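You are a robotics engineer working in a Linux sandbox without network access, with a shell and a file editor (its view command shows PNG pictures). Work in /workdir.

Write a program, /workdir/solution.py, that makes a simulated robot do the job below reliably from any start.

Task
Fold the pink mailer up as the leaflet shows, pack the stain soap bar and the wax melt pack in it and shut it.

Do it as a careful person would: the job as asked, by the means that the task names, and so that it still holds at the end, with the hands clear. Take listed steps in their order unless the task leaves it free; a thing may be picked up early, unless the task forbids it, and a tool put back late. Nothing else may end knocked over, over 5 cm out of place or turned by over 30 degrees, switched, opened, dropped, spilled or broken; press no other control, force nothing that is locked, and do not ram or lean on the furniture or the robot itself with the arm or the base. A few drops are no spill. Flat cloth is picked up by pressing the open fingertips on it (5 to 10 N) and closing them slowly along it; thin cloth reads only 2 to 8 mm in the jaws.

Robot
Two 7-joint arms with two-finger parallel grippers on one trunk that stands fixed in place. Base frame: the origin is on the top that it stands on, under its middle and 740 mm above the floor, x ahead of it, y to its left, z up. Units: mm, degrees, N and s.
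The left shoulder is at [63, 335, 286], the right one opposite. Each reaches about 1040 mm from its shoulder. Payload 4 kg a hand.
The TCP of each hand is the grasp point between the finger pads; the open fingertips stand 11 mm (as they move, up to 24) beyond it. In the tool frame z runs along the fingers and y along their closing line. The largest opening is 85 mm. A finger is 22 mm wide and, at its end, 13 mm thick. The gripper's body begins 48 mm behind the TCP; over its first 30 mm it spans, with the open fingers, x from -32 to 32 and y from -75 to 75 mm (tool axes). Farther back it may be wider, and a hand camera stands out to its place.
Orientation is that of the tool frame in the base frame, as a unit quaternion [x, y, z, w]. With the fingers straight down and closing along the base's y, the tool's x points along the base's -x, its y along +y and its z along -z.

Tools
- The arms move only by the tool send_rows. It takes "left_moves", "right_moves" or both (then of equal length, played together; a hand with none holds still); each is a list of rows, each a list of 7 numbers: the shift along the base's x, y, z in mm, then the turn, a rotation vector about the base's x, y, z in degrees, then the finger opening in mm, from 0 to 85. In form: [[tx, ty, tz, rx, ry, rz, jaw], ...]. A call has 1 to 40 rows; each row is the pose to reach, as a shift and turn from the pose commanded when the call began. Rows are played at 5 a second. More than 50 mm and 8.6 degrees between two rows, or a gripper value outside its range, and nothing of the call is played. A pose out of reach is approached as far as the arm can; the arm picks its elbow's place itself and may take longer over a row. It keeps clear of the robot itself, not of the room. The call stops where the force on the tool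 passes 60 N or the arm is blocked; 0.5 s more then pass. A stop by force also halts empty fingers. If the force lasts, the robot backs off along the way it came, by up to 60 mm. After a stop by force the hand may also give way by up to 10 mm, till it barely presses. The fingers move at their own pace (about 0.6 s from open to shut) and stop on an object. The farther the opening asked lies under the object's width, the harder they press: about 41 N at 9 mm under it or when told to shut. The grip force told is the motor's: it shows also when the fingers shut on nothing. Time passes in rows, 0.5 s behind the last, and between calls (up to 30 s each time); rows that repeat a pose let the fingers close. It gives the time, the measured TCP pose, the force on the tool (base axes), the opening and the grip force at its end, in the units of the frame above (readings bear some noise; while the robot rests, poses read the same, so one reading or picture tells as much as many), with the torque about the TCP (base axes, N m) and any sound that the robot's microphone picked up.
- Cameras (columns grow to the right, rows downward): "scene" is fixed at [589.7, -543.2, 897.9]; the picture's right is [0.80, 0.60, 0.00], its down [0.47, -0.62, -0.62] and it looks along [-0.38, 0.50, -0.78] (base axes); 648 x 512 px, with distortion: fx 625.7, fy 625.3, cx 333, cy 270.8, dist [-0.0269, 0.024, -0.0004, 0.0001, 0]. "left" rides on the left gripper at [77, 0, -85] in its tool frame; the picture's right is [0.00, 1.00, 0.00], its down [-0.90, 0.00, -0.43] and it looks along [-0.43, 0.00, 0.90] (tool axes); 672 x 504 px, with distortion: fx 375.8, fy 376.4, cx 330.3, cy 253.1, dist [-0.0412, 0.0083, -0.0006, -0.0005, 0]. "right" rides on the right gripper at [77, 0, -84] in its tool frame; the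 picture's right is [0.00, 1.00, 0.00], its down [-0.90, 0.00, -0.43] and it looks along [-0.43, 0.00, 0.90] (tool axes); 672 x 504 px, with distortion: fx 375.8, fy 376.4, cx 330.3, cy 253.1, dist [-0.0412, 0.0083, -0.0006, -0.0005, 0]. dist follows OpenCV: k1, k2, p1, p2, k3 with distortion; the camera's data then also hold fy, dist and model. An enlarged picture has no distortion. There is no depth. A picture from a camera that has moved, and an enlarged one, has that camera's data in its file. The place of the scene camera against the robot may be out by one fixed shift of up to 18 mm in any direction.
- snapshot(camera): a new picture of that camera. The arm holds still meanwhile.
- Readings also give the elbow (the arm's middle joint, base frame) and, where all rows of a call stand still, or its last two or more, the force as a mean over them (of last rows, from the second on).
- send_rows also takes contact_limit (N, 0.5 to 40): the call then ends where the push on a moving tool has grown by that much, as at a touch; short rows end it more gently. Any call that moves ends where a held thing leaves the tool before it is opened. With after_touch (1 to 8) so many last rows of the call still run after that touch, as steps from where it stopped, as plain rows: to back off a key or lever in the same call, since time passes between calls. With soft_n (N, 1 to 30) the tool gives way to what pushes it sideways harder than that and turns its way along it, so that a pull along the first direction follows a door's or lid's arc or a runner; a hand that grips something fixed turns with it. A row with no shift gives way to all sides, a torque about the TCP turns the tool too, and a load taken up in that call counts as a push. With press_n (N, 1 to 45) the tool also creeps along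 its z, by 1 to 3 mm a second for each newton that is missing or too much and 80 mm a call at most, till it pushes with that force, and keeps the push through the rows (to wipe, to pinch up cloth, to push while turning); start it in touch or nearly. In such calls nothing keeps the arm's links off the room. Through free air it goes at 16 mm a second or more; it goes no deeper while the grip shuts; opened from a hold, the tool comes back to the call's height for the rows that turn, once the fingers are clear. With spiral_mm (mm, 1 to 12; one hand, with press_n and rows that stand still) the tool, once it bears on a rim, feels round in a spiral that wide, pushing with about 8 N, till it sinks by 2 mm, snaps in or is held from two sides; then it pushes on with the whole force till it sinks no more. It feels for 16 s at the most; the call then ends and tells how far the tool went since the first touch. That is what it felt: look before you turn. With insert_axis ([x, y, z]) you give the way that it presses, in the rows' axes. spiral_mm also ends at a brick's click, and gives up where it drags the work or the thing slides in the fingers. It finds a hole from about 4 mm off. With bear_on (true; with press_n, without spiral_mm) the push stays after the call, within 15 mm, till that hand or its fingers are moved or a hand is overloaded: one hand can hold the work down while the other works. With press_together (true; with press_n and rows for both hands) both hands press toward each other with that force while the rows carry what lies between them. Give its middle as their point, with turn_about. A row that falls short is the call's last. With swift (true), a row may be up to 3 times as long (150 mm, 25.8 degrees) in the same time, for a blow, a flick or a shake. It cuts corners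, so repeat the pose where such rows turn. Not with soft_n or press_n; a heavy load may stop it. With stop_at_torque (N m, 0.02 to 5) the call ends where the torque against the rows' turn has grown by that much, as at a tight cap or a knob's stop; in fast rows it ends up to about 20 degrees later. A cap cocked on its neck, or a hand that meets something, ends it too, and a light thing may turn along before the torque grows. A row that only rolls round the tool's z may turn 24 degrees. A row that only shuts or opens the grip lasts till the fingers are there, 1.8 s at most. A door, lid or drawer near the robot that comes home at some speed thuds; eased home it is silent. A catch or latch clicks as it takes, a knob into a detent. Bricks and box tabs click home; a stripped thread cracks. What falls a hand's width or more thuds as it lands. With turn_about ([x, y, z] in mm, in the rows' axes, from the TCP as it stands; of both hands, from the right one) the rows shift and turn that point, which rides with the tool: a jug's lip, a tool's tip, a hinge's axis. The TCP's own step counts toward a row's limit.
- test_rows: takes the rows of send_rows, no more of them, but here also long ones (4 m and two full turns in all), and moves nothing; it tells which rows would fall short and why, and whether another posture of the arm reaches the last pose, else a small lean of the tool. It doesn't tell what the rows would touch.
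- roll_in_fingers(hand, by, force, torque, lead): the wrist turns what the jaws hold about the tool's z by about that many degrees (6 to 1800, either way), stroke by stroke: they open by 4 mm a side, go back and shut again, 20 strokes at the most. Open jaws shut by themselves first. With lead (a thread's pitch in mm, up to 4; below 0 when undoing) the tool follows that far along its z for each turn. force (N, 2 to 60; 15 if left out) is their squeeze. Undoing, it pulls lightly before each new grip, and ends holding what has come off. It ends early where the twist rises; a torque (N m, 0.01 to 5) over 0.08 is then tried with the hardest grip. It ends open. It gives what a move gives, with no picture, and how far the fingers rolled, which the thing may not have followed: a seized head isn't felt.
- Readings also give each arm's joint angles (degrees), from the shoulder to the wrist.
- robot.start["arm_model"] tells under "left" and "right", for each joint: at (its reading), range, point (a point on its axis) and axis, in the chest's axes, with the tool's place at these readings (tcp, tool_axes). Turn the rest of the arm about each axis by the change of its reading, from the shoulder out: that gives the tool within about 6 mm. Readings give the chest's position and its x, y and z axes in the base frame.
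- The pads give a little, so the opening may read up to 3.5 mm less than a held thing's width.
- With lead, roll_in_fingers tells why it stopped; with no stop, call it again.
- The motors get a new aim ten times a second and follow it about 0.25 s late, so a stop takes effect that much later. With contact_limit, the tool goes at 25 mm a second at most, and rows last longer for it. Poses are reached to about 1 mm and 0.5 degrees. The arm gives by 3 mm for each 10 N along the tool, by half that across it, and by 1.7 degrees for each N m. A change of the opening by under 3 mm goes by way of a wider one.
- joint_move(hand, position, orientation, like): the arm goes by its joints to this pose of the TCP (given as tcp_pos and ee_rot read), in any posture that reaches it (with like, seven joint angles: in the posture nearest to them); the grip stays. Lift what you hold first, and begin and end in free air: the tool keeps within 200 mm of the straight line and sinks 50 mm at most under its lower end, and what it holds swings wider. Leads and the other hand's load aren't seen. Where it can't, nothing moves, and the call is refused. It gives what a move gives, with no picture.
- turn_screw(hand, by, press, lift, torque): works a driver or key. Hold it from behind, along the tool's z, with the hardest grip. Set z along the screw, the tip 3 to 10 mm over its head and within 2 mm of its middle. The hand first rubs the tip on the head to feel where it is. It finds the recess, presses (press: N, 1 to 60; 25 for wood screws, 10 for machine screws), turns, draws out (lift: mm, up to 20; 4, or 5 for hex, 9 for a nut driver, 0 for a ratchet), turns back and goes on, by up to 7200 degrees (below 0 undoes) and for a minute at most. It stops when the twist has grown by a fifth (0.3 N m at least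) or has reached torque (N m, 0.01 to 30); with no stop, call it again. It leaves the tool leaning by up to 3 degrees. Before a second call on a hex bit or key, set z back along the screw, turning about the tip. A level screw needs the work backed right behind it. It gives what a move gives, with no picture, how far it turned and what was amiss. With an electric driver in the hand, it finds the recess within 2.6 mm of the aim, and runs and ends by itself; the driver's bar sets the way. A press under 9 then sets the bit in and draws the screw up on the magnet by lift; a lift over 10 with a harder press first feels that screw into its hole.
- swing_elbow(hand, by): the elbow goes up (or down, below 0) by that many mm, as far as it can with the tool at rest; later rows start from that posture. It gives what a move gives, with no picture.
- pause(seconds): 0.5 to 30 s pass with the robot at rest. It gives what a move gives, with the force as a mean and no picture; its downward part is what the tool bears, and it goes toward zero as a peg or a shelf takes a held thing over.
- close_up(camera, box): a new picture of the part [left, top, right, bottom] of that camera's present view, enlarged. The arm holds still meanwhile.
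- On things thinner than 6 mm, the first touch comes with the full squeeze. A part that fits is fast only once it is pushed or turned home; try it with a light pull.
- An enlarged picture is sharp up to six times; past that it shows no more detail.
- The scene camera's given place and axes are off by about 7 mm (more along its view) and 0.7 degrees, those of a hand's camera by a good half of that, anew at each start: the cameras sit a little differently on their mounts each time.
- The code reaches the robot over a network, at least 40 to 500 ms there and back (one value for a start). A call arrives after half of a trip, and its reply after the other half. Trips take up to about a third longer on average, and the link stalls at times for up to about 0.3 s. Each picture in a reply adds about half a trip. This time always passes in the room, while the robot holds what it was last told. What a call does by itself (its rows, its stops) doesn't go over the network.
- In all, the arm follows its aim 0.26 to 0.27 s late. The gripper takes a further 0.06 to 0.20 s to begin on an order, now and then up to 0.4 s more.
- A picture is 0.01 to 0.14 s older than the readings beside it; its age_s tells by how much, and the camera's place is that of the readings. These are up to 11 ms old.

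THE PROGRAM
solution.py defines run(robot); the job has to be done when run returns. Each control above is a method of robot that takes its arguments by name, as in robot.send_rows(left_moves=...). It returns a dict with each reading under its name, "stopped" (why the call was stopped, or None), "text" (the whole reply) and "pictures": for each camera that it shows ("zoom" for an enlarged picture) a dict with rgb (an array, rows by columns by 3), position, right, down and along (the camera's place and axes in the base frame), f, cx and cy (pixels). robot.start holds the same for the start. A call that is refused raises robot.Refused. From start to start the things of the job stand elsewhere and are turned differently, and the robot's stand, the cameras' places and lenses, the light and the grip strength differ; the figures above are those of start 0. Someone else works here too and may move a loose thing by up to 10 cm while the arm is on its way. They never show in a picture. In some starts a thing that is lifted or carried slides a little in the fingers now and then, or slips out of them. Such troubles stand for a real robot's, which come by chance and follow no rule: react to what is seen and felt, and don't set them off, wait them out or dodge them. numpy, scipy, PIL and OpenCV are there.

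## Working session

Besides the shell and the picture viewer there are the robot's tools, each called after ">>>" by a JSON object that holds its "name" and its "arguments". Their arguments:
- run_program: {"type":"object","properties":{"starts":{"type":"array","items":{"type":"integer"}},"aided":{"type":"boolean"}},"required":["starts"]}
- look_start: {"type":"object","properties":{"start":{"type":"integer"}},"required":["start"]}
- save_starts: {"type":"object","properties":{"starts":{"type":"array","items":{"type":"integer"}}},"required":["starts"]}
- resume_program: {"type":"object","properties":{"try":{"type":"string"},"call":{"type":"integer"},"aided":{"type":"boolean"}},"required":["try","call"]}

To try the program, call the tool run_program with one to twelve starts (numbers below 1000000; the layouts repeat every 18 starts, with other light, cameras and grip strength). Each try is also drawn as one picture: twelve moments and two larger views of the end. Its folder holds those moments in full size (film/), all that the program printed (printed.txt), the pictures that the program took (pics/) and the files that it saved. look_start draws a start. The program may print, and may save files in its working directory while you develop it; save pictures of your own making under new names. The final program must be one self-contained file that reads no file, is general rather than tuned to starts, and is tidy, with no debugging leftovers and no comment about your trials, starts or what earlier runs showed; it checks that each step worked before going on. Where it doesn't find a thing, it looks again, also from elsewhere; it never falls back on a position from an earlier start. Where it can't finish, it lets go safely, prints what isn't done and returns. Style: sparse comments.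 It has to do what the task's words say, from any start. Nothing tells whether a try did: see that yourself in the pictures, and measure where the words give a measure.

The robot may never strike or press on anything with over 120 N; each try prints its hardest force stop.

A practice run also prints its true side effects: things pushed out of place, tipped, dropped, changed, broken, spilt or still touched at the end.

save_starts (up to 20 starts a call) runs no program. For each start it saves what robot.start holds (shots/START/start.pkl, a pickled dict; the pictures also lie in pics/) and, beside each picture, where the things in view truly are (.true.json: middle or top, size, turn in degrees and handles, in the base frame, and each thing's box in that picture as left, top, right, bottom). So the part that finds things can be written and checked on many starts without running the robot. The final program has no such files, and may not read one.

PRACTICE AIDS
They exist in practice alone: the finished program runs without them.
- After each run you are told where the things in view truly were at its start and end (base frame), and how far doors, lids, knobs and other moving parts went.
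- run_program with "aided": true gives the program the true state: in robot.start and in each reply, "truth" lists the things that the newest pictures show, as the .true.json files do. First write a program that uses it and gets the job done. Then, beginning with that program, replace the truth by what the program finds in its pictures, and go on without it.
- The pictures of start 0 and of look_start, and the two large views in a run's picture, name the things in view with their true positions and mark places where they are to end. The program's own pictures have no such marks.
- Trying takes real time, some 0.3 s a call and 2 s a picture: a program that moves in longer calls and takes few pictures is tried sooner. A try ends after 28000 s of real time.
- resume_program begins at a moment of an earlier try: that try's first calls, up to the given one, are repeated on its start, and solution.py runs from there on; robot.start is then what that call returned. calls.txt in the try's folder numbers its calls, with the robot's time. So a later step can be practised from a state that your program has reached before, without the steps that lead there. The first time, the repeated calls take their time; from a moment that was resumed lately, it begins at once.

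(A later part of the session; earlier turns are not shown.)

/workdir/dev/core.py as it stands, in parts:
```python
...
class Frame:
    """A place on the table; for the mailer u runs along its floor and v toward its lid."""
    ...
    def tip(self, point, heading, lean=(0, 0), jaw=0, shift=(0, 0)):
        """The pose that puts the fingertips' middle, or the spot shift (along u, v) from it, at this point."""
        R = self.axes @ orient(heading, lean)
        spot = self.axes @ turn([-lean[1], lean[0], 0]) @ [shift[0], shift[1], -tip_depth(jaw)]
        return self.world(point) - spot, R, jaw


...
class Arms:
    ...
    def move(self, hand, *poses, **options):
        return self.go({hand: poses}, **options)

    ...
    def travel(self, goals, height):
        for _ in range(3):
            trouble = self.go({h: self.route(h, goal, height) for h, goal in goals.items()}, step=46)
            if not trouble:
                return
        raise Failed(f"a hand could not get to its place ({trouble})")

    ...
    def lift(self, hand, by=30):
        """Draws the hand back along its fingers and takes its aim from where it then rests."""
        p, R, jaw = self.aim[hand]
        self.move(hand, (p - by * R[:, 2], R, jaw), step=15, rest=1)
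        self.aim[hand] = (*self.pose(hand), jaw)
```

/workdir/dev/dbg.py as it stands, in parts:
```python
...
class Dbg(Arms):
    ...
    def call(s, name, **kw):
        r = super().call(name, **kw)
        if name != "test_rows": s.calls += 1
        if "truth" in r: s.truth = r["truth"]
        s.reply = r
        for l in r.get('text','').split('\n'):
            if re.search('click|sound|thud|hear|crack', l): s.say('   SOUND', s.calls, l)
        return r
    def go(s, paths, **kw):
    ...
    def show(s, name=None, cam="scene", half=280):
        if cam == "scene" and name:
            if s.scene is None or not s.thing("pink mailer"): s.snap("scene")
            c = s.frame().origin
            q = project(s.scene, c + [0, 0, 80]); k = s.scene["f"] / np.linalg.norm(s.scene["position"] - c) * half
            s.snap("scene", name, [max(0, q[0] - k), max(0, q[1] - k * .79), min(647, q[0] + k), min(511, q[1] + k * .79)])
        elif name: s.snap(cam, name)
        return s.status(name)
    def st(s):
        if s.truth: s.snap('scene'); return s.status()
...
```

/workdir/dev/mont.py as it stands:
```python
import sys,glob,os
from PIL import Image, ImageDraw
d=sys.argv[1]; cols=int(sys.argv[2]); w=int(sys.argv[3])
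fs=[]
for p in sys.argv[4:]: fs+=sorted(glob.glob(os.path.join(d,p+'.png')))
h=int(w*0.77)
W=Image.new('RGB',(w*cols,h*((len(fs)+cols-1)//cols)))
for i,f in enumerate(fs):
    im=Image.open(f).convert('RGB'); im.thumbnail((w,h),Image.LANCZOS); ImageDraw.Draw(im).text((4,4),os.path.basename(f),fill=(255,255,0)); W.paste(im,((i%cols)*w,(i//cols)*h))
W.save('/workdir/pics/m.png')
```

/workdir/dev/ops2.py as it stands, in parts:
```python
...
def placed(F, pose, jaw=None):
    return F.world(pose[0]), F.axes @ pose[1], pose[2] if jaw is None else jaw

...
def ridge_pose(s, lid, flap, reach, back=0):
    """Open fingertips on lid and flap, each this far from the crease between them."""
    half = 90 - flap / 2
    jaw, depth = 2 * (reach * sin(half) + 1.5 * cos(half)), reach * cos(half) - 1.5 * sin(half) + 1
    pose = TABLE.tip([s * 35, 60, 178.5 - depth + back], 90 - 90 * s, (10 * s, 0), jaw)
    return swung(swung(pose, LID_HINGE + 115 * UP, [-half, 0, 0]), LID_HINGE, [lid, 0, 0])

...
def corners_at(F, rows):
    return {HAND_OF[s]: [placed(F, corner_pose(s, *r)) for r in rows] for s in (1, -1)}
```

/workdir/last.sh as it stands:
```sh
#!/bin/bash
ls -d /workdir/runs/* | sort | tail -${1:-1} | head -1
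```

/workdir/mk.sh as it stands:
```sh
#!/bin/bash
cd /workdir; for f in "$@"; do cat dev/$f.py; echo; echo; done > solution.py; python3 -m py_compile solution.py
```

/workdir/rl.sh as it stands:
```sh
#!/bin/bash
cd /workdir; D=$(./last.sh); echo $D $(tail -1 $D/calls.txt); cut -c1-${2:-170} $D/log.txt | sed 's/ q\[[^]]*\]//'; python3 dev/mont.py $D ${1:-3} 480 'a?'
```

View /workdir/pics/m.png

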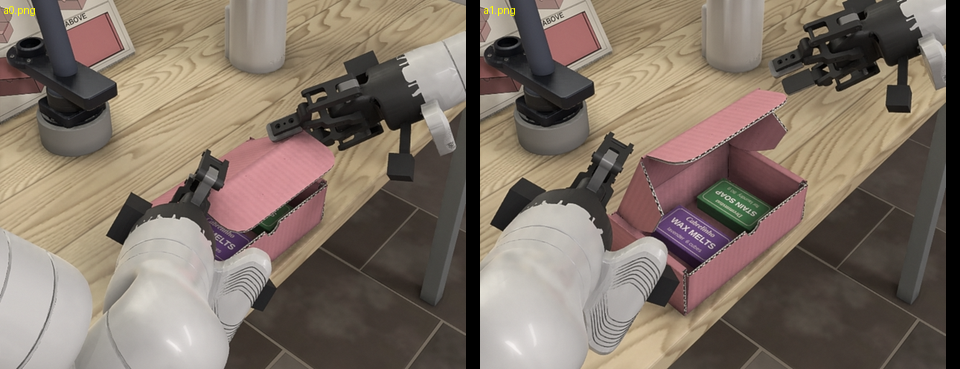

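```bash
cd /workdir
sed -i 's/pose = TABLE.tip(\[s \* 35, 60, 178.5 - depth + back\], 90 - 90 \* s, (10 \* s, 0), jaw)/pose = TABLE.tip([s * (12 + back * .4), 60, 179.5 - depth + back], 90 - 90 * s, (22 * s, 0), jaw)/' dev/ops2.py
cat > dev/e35.py <<'E'
def run(robot):
    g = Dbg(robot); F = g.st()
    g.move("left", F.tip([190, -50, 120], -90, (8, -20)))
    g.travel({h: p[0] for h, p in corners_at(F, [(12, 170, 90, 15)]).items()}, 140)
    g.go(corners_at(F, [(12, 115, 86, 16)]))
    g.go(corners_at(F, [(11, 92, 86, 8), (11, 72, 85, 2)] + [(l, 71, 86 - (l - 11) * .1) for l in (16, 22, 28, 34, 39, 44, 49, 54)]), step=8); g.st()
    g.go(corners_at(F, [(54, 86, 80, 0)]), step=8); F = g.st()
    g.move("right", *corners_at(F, [(54, 100, 82, 22), (54, 140, 86, 50)])["right"]); g.st()
    g.travel({"right": placed(F, ridge_pose(-1, 50, 56, 42, 35))}, 200)
    g.move("right", placed(F, ridge_pose(-1, 50, 56, 42)), step=8); F = g.show("a0")
    g.move("left", *corners_at(F, [(54, 100, 82, 22), (54, 160, 86, 60)])["left"]); g.st()
    S = lambda u, v, z, lean=0: F.tip([u, v, z], 90, (lean, 8), 85)
    g.travel({"left": F.tip([190, -20, 150], 30, (0, 0), 85)}, 150)
    g.move("left", F.tip([110, 85, 130], 60, (0, 5), 85), S(40, 85, 110), S(22, 85, 46), S(20, 73, 44)); g.show("a1")
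    for part in ((62, 70, 78, 86), (94, 102, 110, 118)):
        g.move("right", *[placed(F, ridge_pose(-1, 50, t, 42 - (t - 56) * .177)) for t in part], rest=2); g.st()
    g.show("a2")
    g.move("right", *[placed(F, ridge_pose(-1, l, 118, 31)) for l in (52, 55, 58, 61, 64, 66)], rest=1); g.show("a3")
E
./mk.sh core dbg ops ops2 e35
```

```text
(no output)
```

>>> {"name": "resume_program", "arguments": {"try": "056_start10", "call": 304, "aided": true}}

```text
start 10: the program ran to its end; ended at 579 s after 28 calls; force stops 0; side effects: gift box back is still touched; gift box lid is still touched; gift box flap is still touched; picture: runs/060_start10/film.png
truly, at the start (base frame, mm): pink mailer middle [214.0, 93.0, 2.0], turned 112.0 degrees; stain soap bar middle [166.0, 394.0, 10.0], turned -157.0 degrees; pink mailer inside top [210.0, 92.0, 3.0], turned 112.0 degrees; wax melt pack middle [89.0, -202.0, 10.0], turned -3.0 degrees; pink mailer left front ear middle [343.0, 15.0, 2.0], turned to -0.0 degrees (shut 90.0, open 0.0); pink mailer front wall middle [298.0, 128.0, 2.0], turned to 0.0 degrees (shut 90.0, open 0.0); pink mailer left outer wall middle [264.0, -27.0, 2.0], turned to -0.0 degrees (shut 90.0, open 0.0); pink mailer left wall top middle [277.0, -59.0, 2.0], turned to 0.0 degrees (shut 90.0, open 0.0); pink mailer left inner wall middle [290.0, -91.0, 2.0], turned to 0.0 degrees (shut 90.0, open 0.0); pink mailer left back ear middle [178.0, -53.0, 2.0], turned to 0.0 degrees (shut 90.0, open 0.0); pink mailer right front ear middle [250.0, 239.0, 2.0], turned to -0.0 degrees (shut 90.0, open 0.0); pink mailer back wall middle [130.0, 59.0, 2.0], turned to -0.0 degrees (shut 90.0, open 0.0); pink mailer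 right outer wall middle [165.0, 213.0, 2.0], turned to -0.0 degrees (shut 90.0, open 0.0); pink mailer right wall top middle [151.0, 246.0, 2.0], turned to 0.0 degrees (shut 90.0, open 0.0); pink mailer left lid wing middle [90.0, -77.0, 2.0], turned to 0.0 degrees (shut 90.0, open 0.0)
truly, at the end (base frame, mm): pink mailer middle [293.0, -6.0, 2.0], turned 86.0 degrees; stain soap bar middle [291.0, 45.0, 13.0], turned 178.0 degrees; wax melt pack middle [287.0, -30.0, 13.0], turned -2.0 degrees; pink mailer back wall middle [234.0, -2.0, 33.0], turned to 91.2 degrees (shut 90.0, open 0.0); pink mailer tuck flap middle [340.0, -9.0, 80.0], turned to 113.5 degrees (shut 90.0, open 0.0); pink mailer lid middle [288.0, -6.0, 86.0], turned to 66.6 degrees (shut 90.0, open 0.0); pink mailer front wall middle [354.0, -10.0, 33.0], turned to 85.2 degrees (shut 90.0, open 0.0); pink mailer left lid wing middle [292.0, -94.0, 65.0], turned to 88.5 degrees (shut 90.0, open 0.0); pink mailer left wall top middle [286.0, -101.0, 64.0], turned to 93.8 degrees (shut 90.0, open 0.0); pink mailer right lid wing middle [304.0, 81.0, 65.0], turned to 88.5 degrees (shut 90.0, open 0.0); pink mailer left front ear middle [321.0, -103.0, 34.0], turned to 89.5 degrees (shut 90.0, open 0.0); pink mailer right inner wall middle [299.0, 85.0, 33.0], turned to 85.4 degrees (shut 90.0, open 0.0); pink mailer right wall top middle [299.0, 89.0, 64.0], turned to 93.9 degrees (shut 90.0, open 0.0); pink mailer right outer wall middle [299.0, 92.0, 33.0], turned to 89.6 degrees (shut 90.0, open 0.0); pink mailer left inner wall middle [286.0, -97.0, 33.0], turned to 85.5 degrees (shut 90.0, open 0.0); pink mailer left outer wall middle [286.0, -104.0, 33.0], turned to 89.6 degrees (shut 90.0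, open 0.0)
truly, parts that move: pink mailer left front ear turns from 90 (shut) to 0 (open) degrees: -0 at the start, -0 to 89.5 on the way, 89.5 at the end; pink mailer front wall turns from 90 (shut) to 0 (open) degrees: 0 at the start, 0 to 85.2 on the way, 85.2 at the end; pink mailer left outer wall turns from 90 (shut) to 0 (open) degrees: -0 at the start, -0 to 89.6 on the way, 89.6 at the end; pink mailer left wall top turns from 90 (shut) to 0 (open) degrees: 0 at the start, 0 to 93.9 on the way, 93.8 at the end; pink mailer left inner wall turns from 90 (shut) to 0 (open) degrees: 0 at the start, 0 to 85.5 on the way, 85.5 at the end; pink mailer left back ear turns from 90 (shut) to 0 (open) degrees: 0 at the start, 0 to 0 on the way, 0 at the end; pink mailer right front ear turns from 90 (shut) to 0 (open) degrees: -0 at the start, -0 to 89.5 on the way, 89.5 at the end; pink mailer back wall turns from 90 (shut) to 0 (open) degrees: -0 at the start, -0 to 91.2 on the way, 91.2 at the end
```

```bash
cd /workdir; ./rl.sh 2 170
```

```text
/workdir/runs/060_start10 332 578.4 s close_up
  ==  #1 B=91 F=85 L=7 T=47 lt=94 lw=52 rbe=90 rfe=90 ri=85 ro=90 rt=94 rw=50 [292.4, -7.7] 86.8 tilt 0
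#2 t534 l tip[190,-51,119] e[0.0,-0.6,-0.8] F[0.4,0.1,0.3] w0.0 rw=50 rt=94 rfe=90 ro=90 ri=85 lw=52 rbe=90 lt=94 T=47 F=85 L=7 lo=90
#3 t537 l tip[171,51,154] e[0.2,-0.9,0.1] F[-1.1,0.8,0.5] w49.8 li=85 lfe=90
#3 t537 r tip[-169,52,153] e[0.8,-0.5,-0.8] F[0.2,0.4,0.1] w49.7 
#4 t538 l tip[115,54,150] e[-0.1,0.1,-0.0] F[0.0,-0.3,-0.4] w49.8 
#4 t538 r tip[-116,54,149] e[-0.8,-0.3,-0.9] F[-0.7,0.5,0.6] w49.7 
#5 t544 l tip[72,-5,108] e[0.6,-0.4,-0.3] F[2.1,-1.6,0.1] w50.0 lw=100 rw=100 L=52
#5 t544 r tip[-72,-5,108] e[-0.6,-0.3,-0.7] F[-3.4,-0.2,1.6] w50.4 
  ==  #6 L=52 T=47 lfe=90 li=85 lo=90 lt=94 lw=100 rfe=90 ri=85 ro=90 rt=94 rw=100 [296.3, -8.0] 86.8 tilt 0
#7 t545 l tip[86,-3,107] e[-0.2,-0.4,-0.3] F[0.9,1.6,1.1] w50.0 rw=88 lw=88
#7 t545 r tip[-87,-2,107] e[-0.7,0.2,-0.1] F[0.1,0.8,0.3] w49.3 
  ==  #8 L=51 lfe=90 li=85 lo=90 lt=94 lw=88 rbe=90 rfe=90 ri=85 ro=90 rt=94 rw=88 [297.0, -8.0] 86.8 tilt 0
#9 t547 r tip[-141,18,151] e[-0.6,0.9,-0.6] F[-0.1,-1.0,-0.3] w49.3 
  ==  #10 F=85 L=51 T=47 lo=90 lt=94 lw=88 rbe=90 rfe=90 ri=85 ro=90 rt=94 rw=88 [297.0, -7.7] 86.8 tilt 0
#11 t552 r tip[-27,-24,153] e[-0.6,0.8,-0.6] F[0.2,0.5,-0.4] w75.6 
#12 t554 r tip[-13,-32,120] e[-0.3,0.1,0.1] F[-0.3,-0.2,0.8] w76.0 T=54
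  == a0 #13 F=85 L=51 T=54 lfe=90 lt=94 lw=88 rbe=90 rfe=90 ri=85 ro=90 rt=94 rw=88 [297.2, -7.2] 86.8 tilt 0
#14 t556 l tip[160,23,159] e[0.2,-0.3,0.2] F[-0.4,-0.1,-0.3] w49.2 B=91
  ==  #15 B=91 F=85 L=51 T=54 lfe=90 li=86 lo=90 lt=94 lw=88 rfe=90 rt=94 rw=88 [296.9, -7.5] 86.8 tilt 0
#16 t563 l tip[190,-21,150] e[-0.2,-0.3,-0.1] F[0.4,0.6,-0.4] w85.1 
#17 t567 l tip[20,73,43] e[0.0,-0.4,-0.6] F[-0.2,-1.5,0.3] w85.1 
  == a1 #18 B=91 F=85 L=51 T=54 lfe=90 lt=94 lw=88 rbe=90 ri=85 ro=90 rt=94 rw=88 [297.1, -7.2] 86.8 tilt 0
#19 t569 r tip[-12,-31,115] e[-0.5,-1.8,1.0] F[0.1,-2.6,2.6] w56.7 T=78
  ==  #20 B=91 F=85 L=53 T=78 lfe=90 lt=94 lw=88 rbe=90 ri=85 ro=90 rt=94 rw=88 [295.0, -6.9] 86.0 tilt 0
#24 t575 r tip[-13,-25,114] e[-0.3,-1.0,0.8] F[-0.5,-3.7,3.5] w35.9 T=113
  ==  #25 B=91 F=85 L=51 T=113 lfe=90 lt=94 lw=88 rbe=90 ri=85 ro=90 rt=94 rw=88 [292.8, -5.9] 86.0 tilt 0
  == a2 #26 B=91 F=85 L=51 T=113 lfe=90 lt=94 lw=88 rbe=90 ri=85 ro=90 rt=94 rw=88 [292.5, -5.9] 86.0 tilt 0
#27 t578 r tip[-13,-36,89] e[-0.3,-0.7,0.0] F[-1.3,-3.7,3.9] w35.7 L=67
  == a3 #28 B=91 F=85 L=67 T=114 lfe=90 lt=94 lw=88 rbe=90 ri=85 ro=90 rt=94 rw=88 [292.5, -5.9] 86.0 tilt 0
```

View /workdir/pics/m.png

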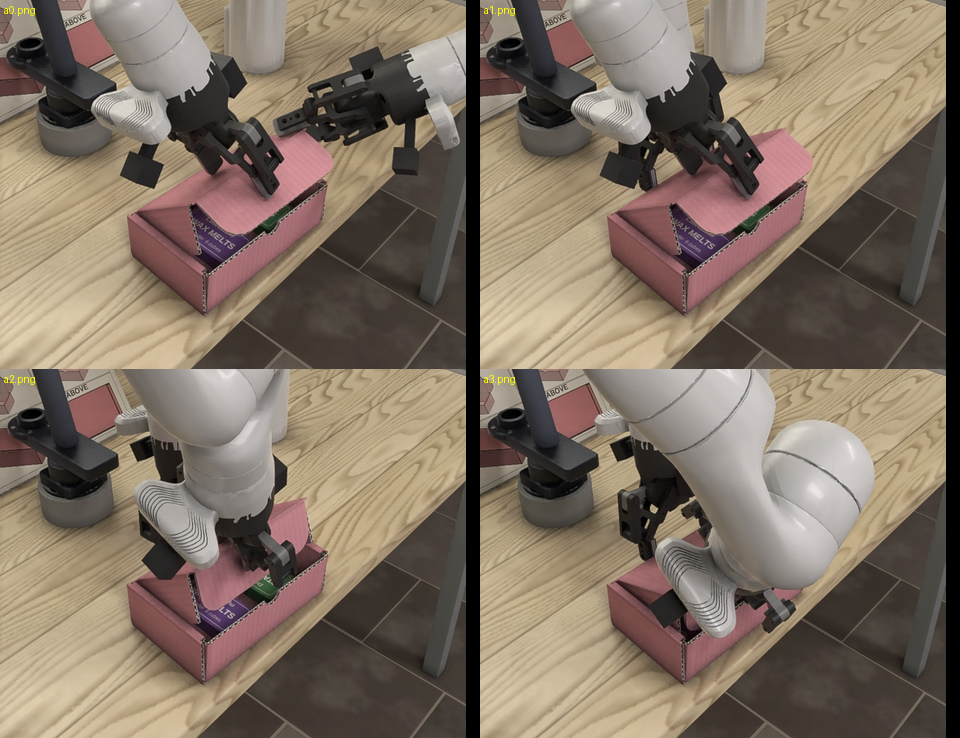

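```bash
cd /workdir
cat > dev/e36.py <<'E'
def run(robot):
    g = Dbg(robot); F = Frame(297.2, -7.2, 86.8)
    P = lambda u, v, z, jaw=0: F.tip([u, v, z], 70, (18, 5), jaw)
    g.move("left", F.tip([22, 80, 105], 90, (0, 8), 85))
    g.move("left", P(55, 50, 112), P(55, 10, 112), rest=1)
    g.move("left", P(55, 10, 90), step=6); g.st()
    g.move("right", placed(F, ridge_pose(-1, 66, 118, 31, 10), 45), placed(F, ridge_pose(-1, 66, 118, 31, 70), 45)); g.show("a0")
    g.move("right", F.tip([-200, -60, 150], 180, (-10, -10)))
    g.move("left", P(55, 6, 75), P(55, 5, 60), step=4, rest=2); g.show("a1")
    g.lift("left", 60); g.call("pause", seconds=3); g.show("a2")
    g.travel({"left": F.tip([200, 0, 200], 0)}, 150)
    g.call("pause", seconds=10); g.show("a3")
E
./mk.sh core dbg ops ops2 e36
```

```text
(no output)
```

>>> {"name": "resume_program", "arguments": {"try": "060_start10", "call": 332, "aided": true}}

```text
start 10: the program ran to its end; ended at 613 s after 15 calls; force stops 0; side effects: none; picture: runs/061_start10/film.png
truly, at the start (base frame, mm): pink mailer middle [214.0, 93.0, 2.0], turned 112.0 degrees; stain soap bar middle [166.0, 394.0, 10.0], turned -157.0 degrees; pink mailer inside top [210.0, 92.0, 3.0], turned 112.0 degrees; wax melt pack middle [89.0, -202.0, 10.0], turned -3.0 degrees; pink mailer left front ear middle [343.0, 15.0, 2.0], turned to -0.0 degrees (shut 90.0, open 0.0); pink mailer front wall middle [298.0, 128.0, 2.0], turned to 0.0 degrees (shut 90.0, open 0.0); pink mailer left outer wall middle [264.0, -27.0, 2.0], turned to -0.0 degrees (shut 90.0, open 0.0); pink mailer left wall top middle [277.0, -59.0, 2.0], turned to 0.0 degrees (shut 90.0, open 0.0); pink mailer left inner wall middle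 [290.0, -91.0, 2.0], turned to 0.0 degrees (shut 90.0, open 0.0); pink mailer left back ear middle [178.0, -53.0, 2.0], turned to 0.0 degrees (shut 90.0, open 0.0); pink mailer right front ear middle [250.0, 239.0, 2.0], turned to -0.0 degrees (shut 90.0, open 0.0); pink mailer back wall middle [130.0, 59.0, 2.0], turned to -0.0 degrees (shut 90.0, open 0.0); pink mailer right outer wall middle [165.0, 213.0, 2.0], turned to -0.0 degrees (shut 90.0, open 0.0); pink mailer right wall top middle [151.0, 246.0, 2.0], turned to 0.0 degrees (shut 90.0, open 0.0); pink mailer left lid wing middle [90.0, -77.0, 2.0], turned to 0.0 degrees (shut 90.0, open 0.0)
truly, at the end (base frame, mm): pink mailer middle [284.0, -2.0, 2.0], turned 83.0 degrees; stain soap bar middle [287.0, 50.0, 13.0], turned 176.0 degrees; wax melt pack middle [278.0, -26.0, 13.0], turned -5.0 degrees; pink mailer left wall top middle [273.0, -96.0, 64.0], turned to 93.8 degrees (shut 90.0, open 0.0); pink mailer left front ear middle [308.0, -100.0, 34.0], turned to 89.5 degrees (shut 90.0, open 0.0); pink mailer right wall top middle [296.0, 93.0, 64.0], turned to 93.9 degrees (shut 90.0, open 0.0); pink mailer left outer wall middle [273.0, -100.0, 33.0], turned to 89.6 degrees (shut 90.0, open 0.0); pink mailer left lid wing middle [274.0, -88.0, 39.0], turned to 89.0 degrees (shut 90.0, open 0.0); pink mailer left inner wall middle [274.0, -92.0, 33.0], turned to 85.5 degrees (shut 90.0, open 0.0); pink mailer right outer wall middle [296.0, 96.0, 33.0], turned to 89.6 degrees (shut 90.0, open 0.0); pink mailer right lid wing middle [294.0, 85.0, 39.0], turned to 89.0 degrees (shut 90.0, open 0.0); pink mailer right inner wall middle [295.0, 89.0, 33.0], turned to 85.4 degrees (shut 90.0, open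 0.0); pink mailer right front ear middle [331.0, 89.0, 34.0], turned to 89.5 degrees (shut 90.0, open 0.0); pink mailer lid middle [284.0, -2.0, 62.0], turned to 91.1 degrees (shut 90.0, open 0.0); pink mailer front wall middle [346.0, -9.0, 33.0], turned to 85.1 degrees (shut 90.0, open 0.0); pink mailer tuck flap middle [340.0, -8.0, 32.0], turned to 88.4 degrees (shut 90.0, open 0.0)
truly, parts that move: pink mailer left front ear turns from 90 (shut) to 0 (open) degrees: -0 at the start, -0 to 89.5 on the way, 89.5 at the end; pink mailer front wall turns from 90 (shut) to 0 (open) degrees: 0 at the start, 0 to 85.2 on the way, 85.1 at the end; pink mailer left outer wall turns from 90 (shut) to 0 (open) degrees: -0 at the start, -0 to 89.6 on the way, 89.6 at the end; pink mailer left wall top turns from 90 (shut) to 0 (open) degrees: 0 at the start, 0 to 93.9 on the way, 93.8 at the end; pink mailer left inner wall turns from 90 (shut) to 0 (open) degrees: 0 at the start, 0 to 85.5 on the way, 85.5 at the end; pink mailer left back ear turns from 90 (shut) to 0 (open) degrees: 0 at the start, 0 to 0 on the way, 0 at the end; pink mailer right front ear turns from 90 (shut) to 0 (open) degrees: -0 at the start, -0 to 89.5 on the way, 89.5 at the end; pink mailer back wall turns from 90 (shut) to 0 (open) degrees: -0 at the start, -0 to 91.2 on the way, 91.2 at the end
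```

```bash
cd /workdir; ./rl.sh 2 170
```

```text
/workdir/runs/061_start10 347 612.3 s close_up
#1 t580 l tip[20,74,105] e[-0.6,-0.2,0.3] F[0.0,-0.1,0.0] w85.0 T=112 L=67 F=85 B=91 lw=88 lt=94 lfe=90 li=86 lo=90 rw=88 rt=94 rbe=90
#2 t582 l tip[54,4,112] e[-0.3,-0.4,0.5] F[0.5,-0.5,0.9] w0.0 ri=85 ro=90
#3 t584 l tip[53,4,91] e[-0.5,-0.7,1.1] F[0.1,-1.2,3.3] w0.0 rfe=90
  ==  #4 F=85 L=68 T=110 lfe=90 lt=94 lw=88 rbe=90 rfe=90 ri=85 ro=90 rt=94 rw=88 [289.0, -4.9] 85.2 tilt 0
#5 t586 r tip[-37,-86,146] e[0.6,0.6,-1.3] F[0.4,0.2,-0.3] w45.3 L=69 T=100
  == a0 #6 B=91 F=85 L=69 T=100 lt=94 lw=88 rbe=90 rfe=90 ri=85 ro=90 rt=94 rw=88 [284.8, -3.6] 83.0 tilt 0
#7 t588 r tip[-197,-84,149] e[0.7,2.0,-1.1] F[0.2,0.3,-0.5] w0.0 
#8 t591 l tip[52,-4,66] e[-0.5,0.1,5.8] F[1.7,3.4,17.2] w0.0 L=91 T=88
  == a1 #9 B=91 F=85 L=91 T=88 lt=94 lw=89 rbe=90 rfe=90 ri=85 ro=90 rt=94 rw=89 [285.0, -3.8] 83.0 tilt 0
#10 t594 l tip[70,1,117] e[0.8,0.0,0.0] F[0.2,1.0,1.1] w0.0 
  == a2 #12 B=91 F=85 L=91 T=88 lfe=90 lt=94 rbe=90 rfe=90 ri=85 ro=90 rt=94 rw=89 [284.3, -1.8] 83.0 tilt 0
#13 t601 l tip[195,0,200] e[-1.0,-0.2,-0.1] F[0.1,-0.2,-0.2] w0.0 
  == a3 #15 L=91 lfe=90 li=86 lo=90 lt=94 lw=89 rbe=90 rfe=90 ri=85 ro=90 rt=94 rw=89 [284.3, -1.7] 83.0 tilt 0
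```

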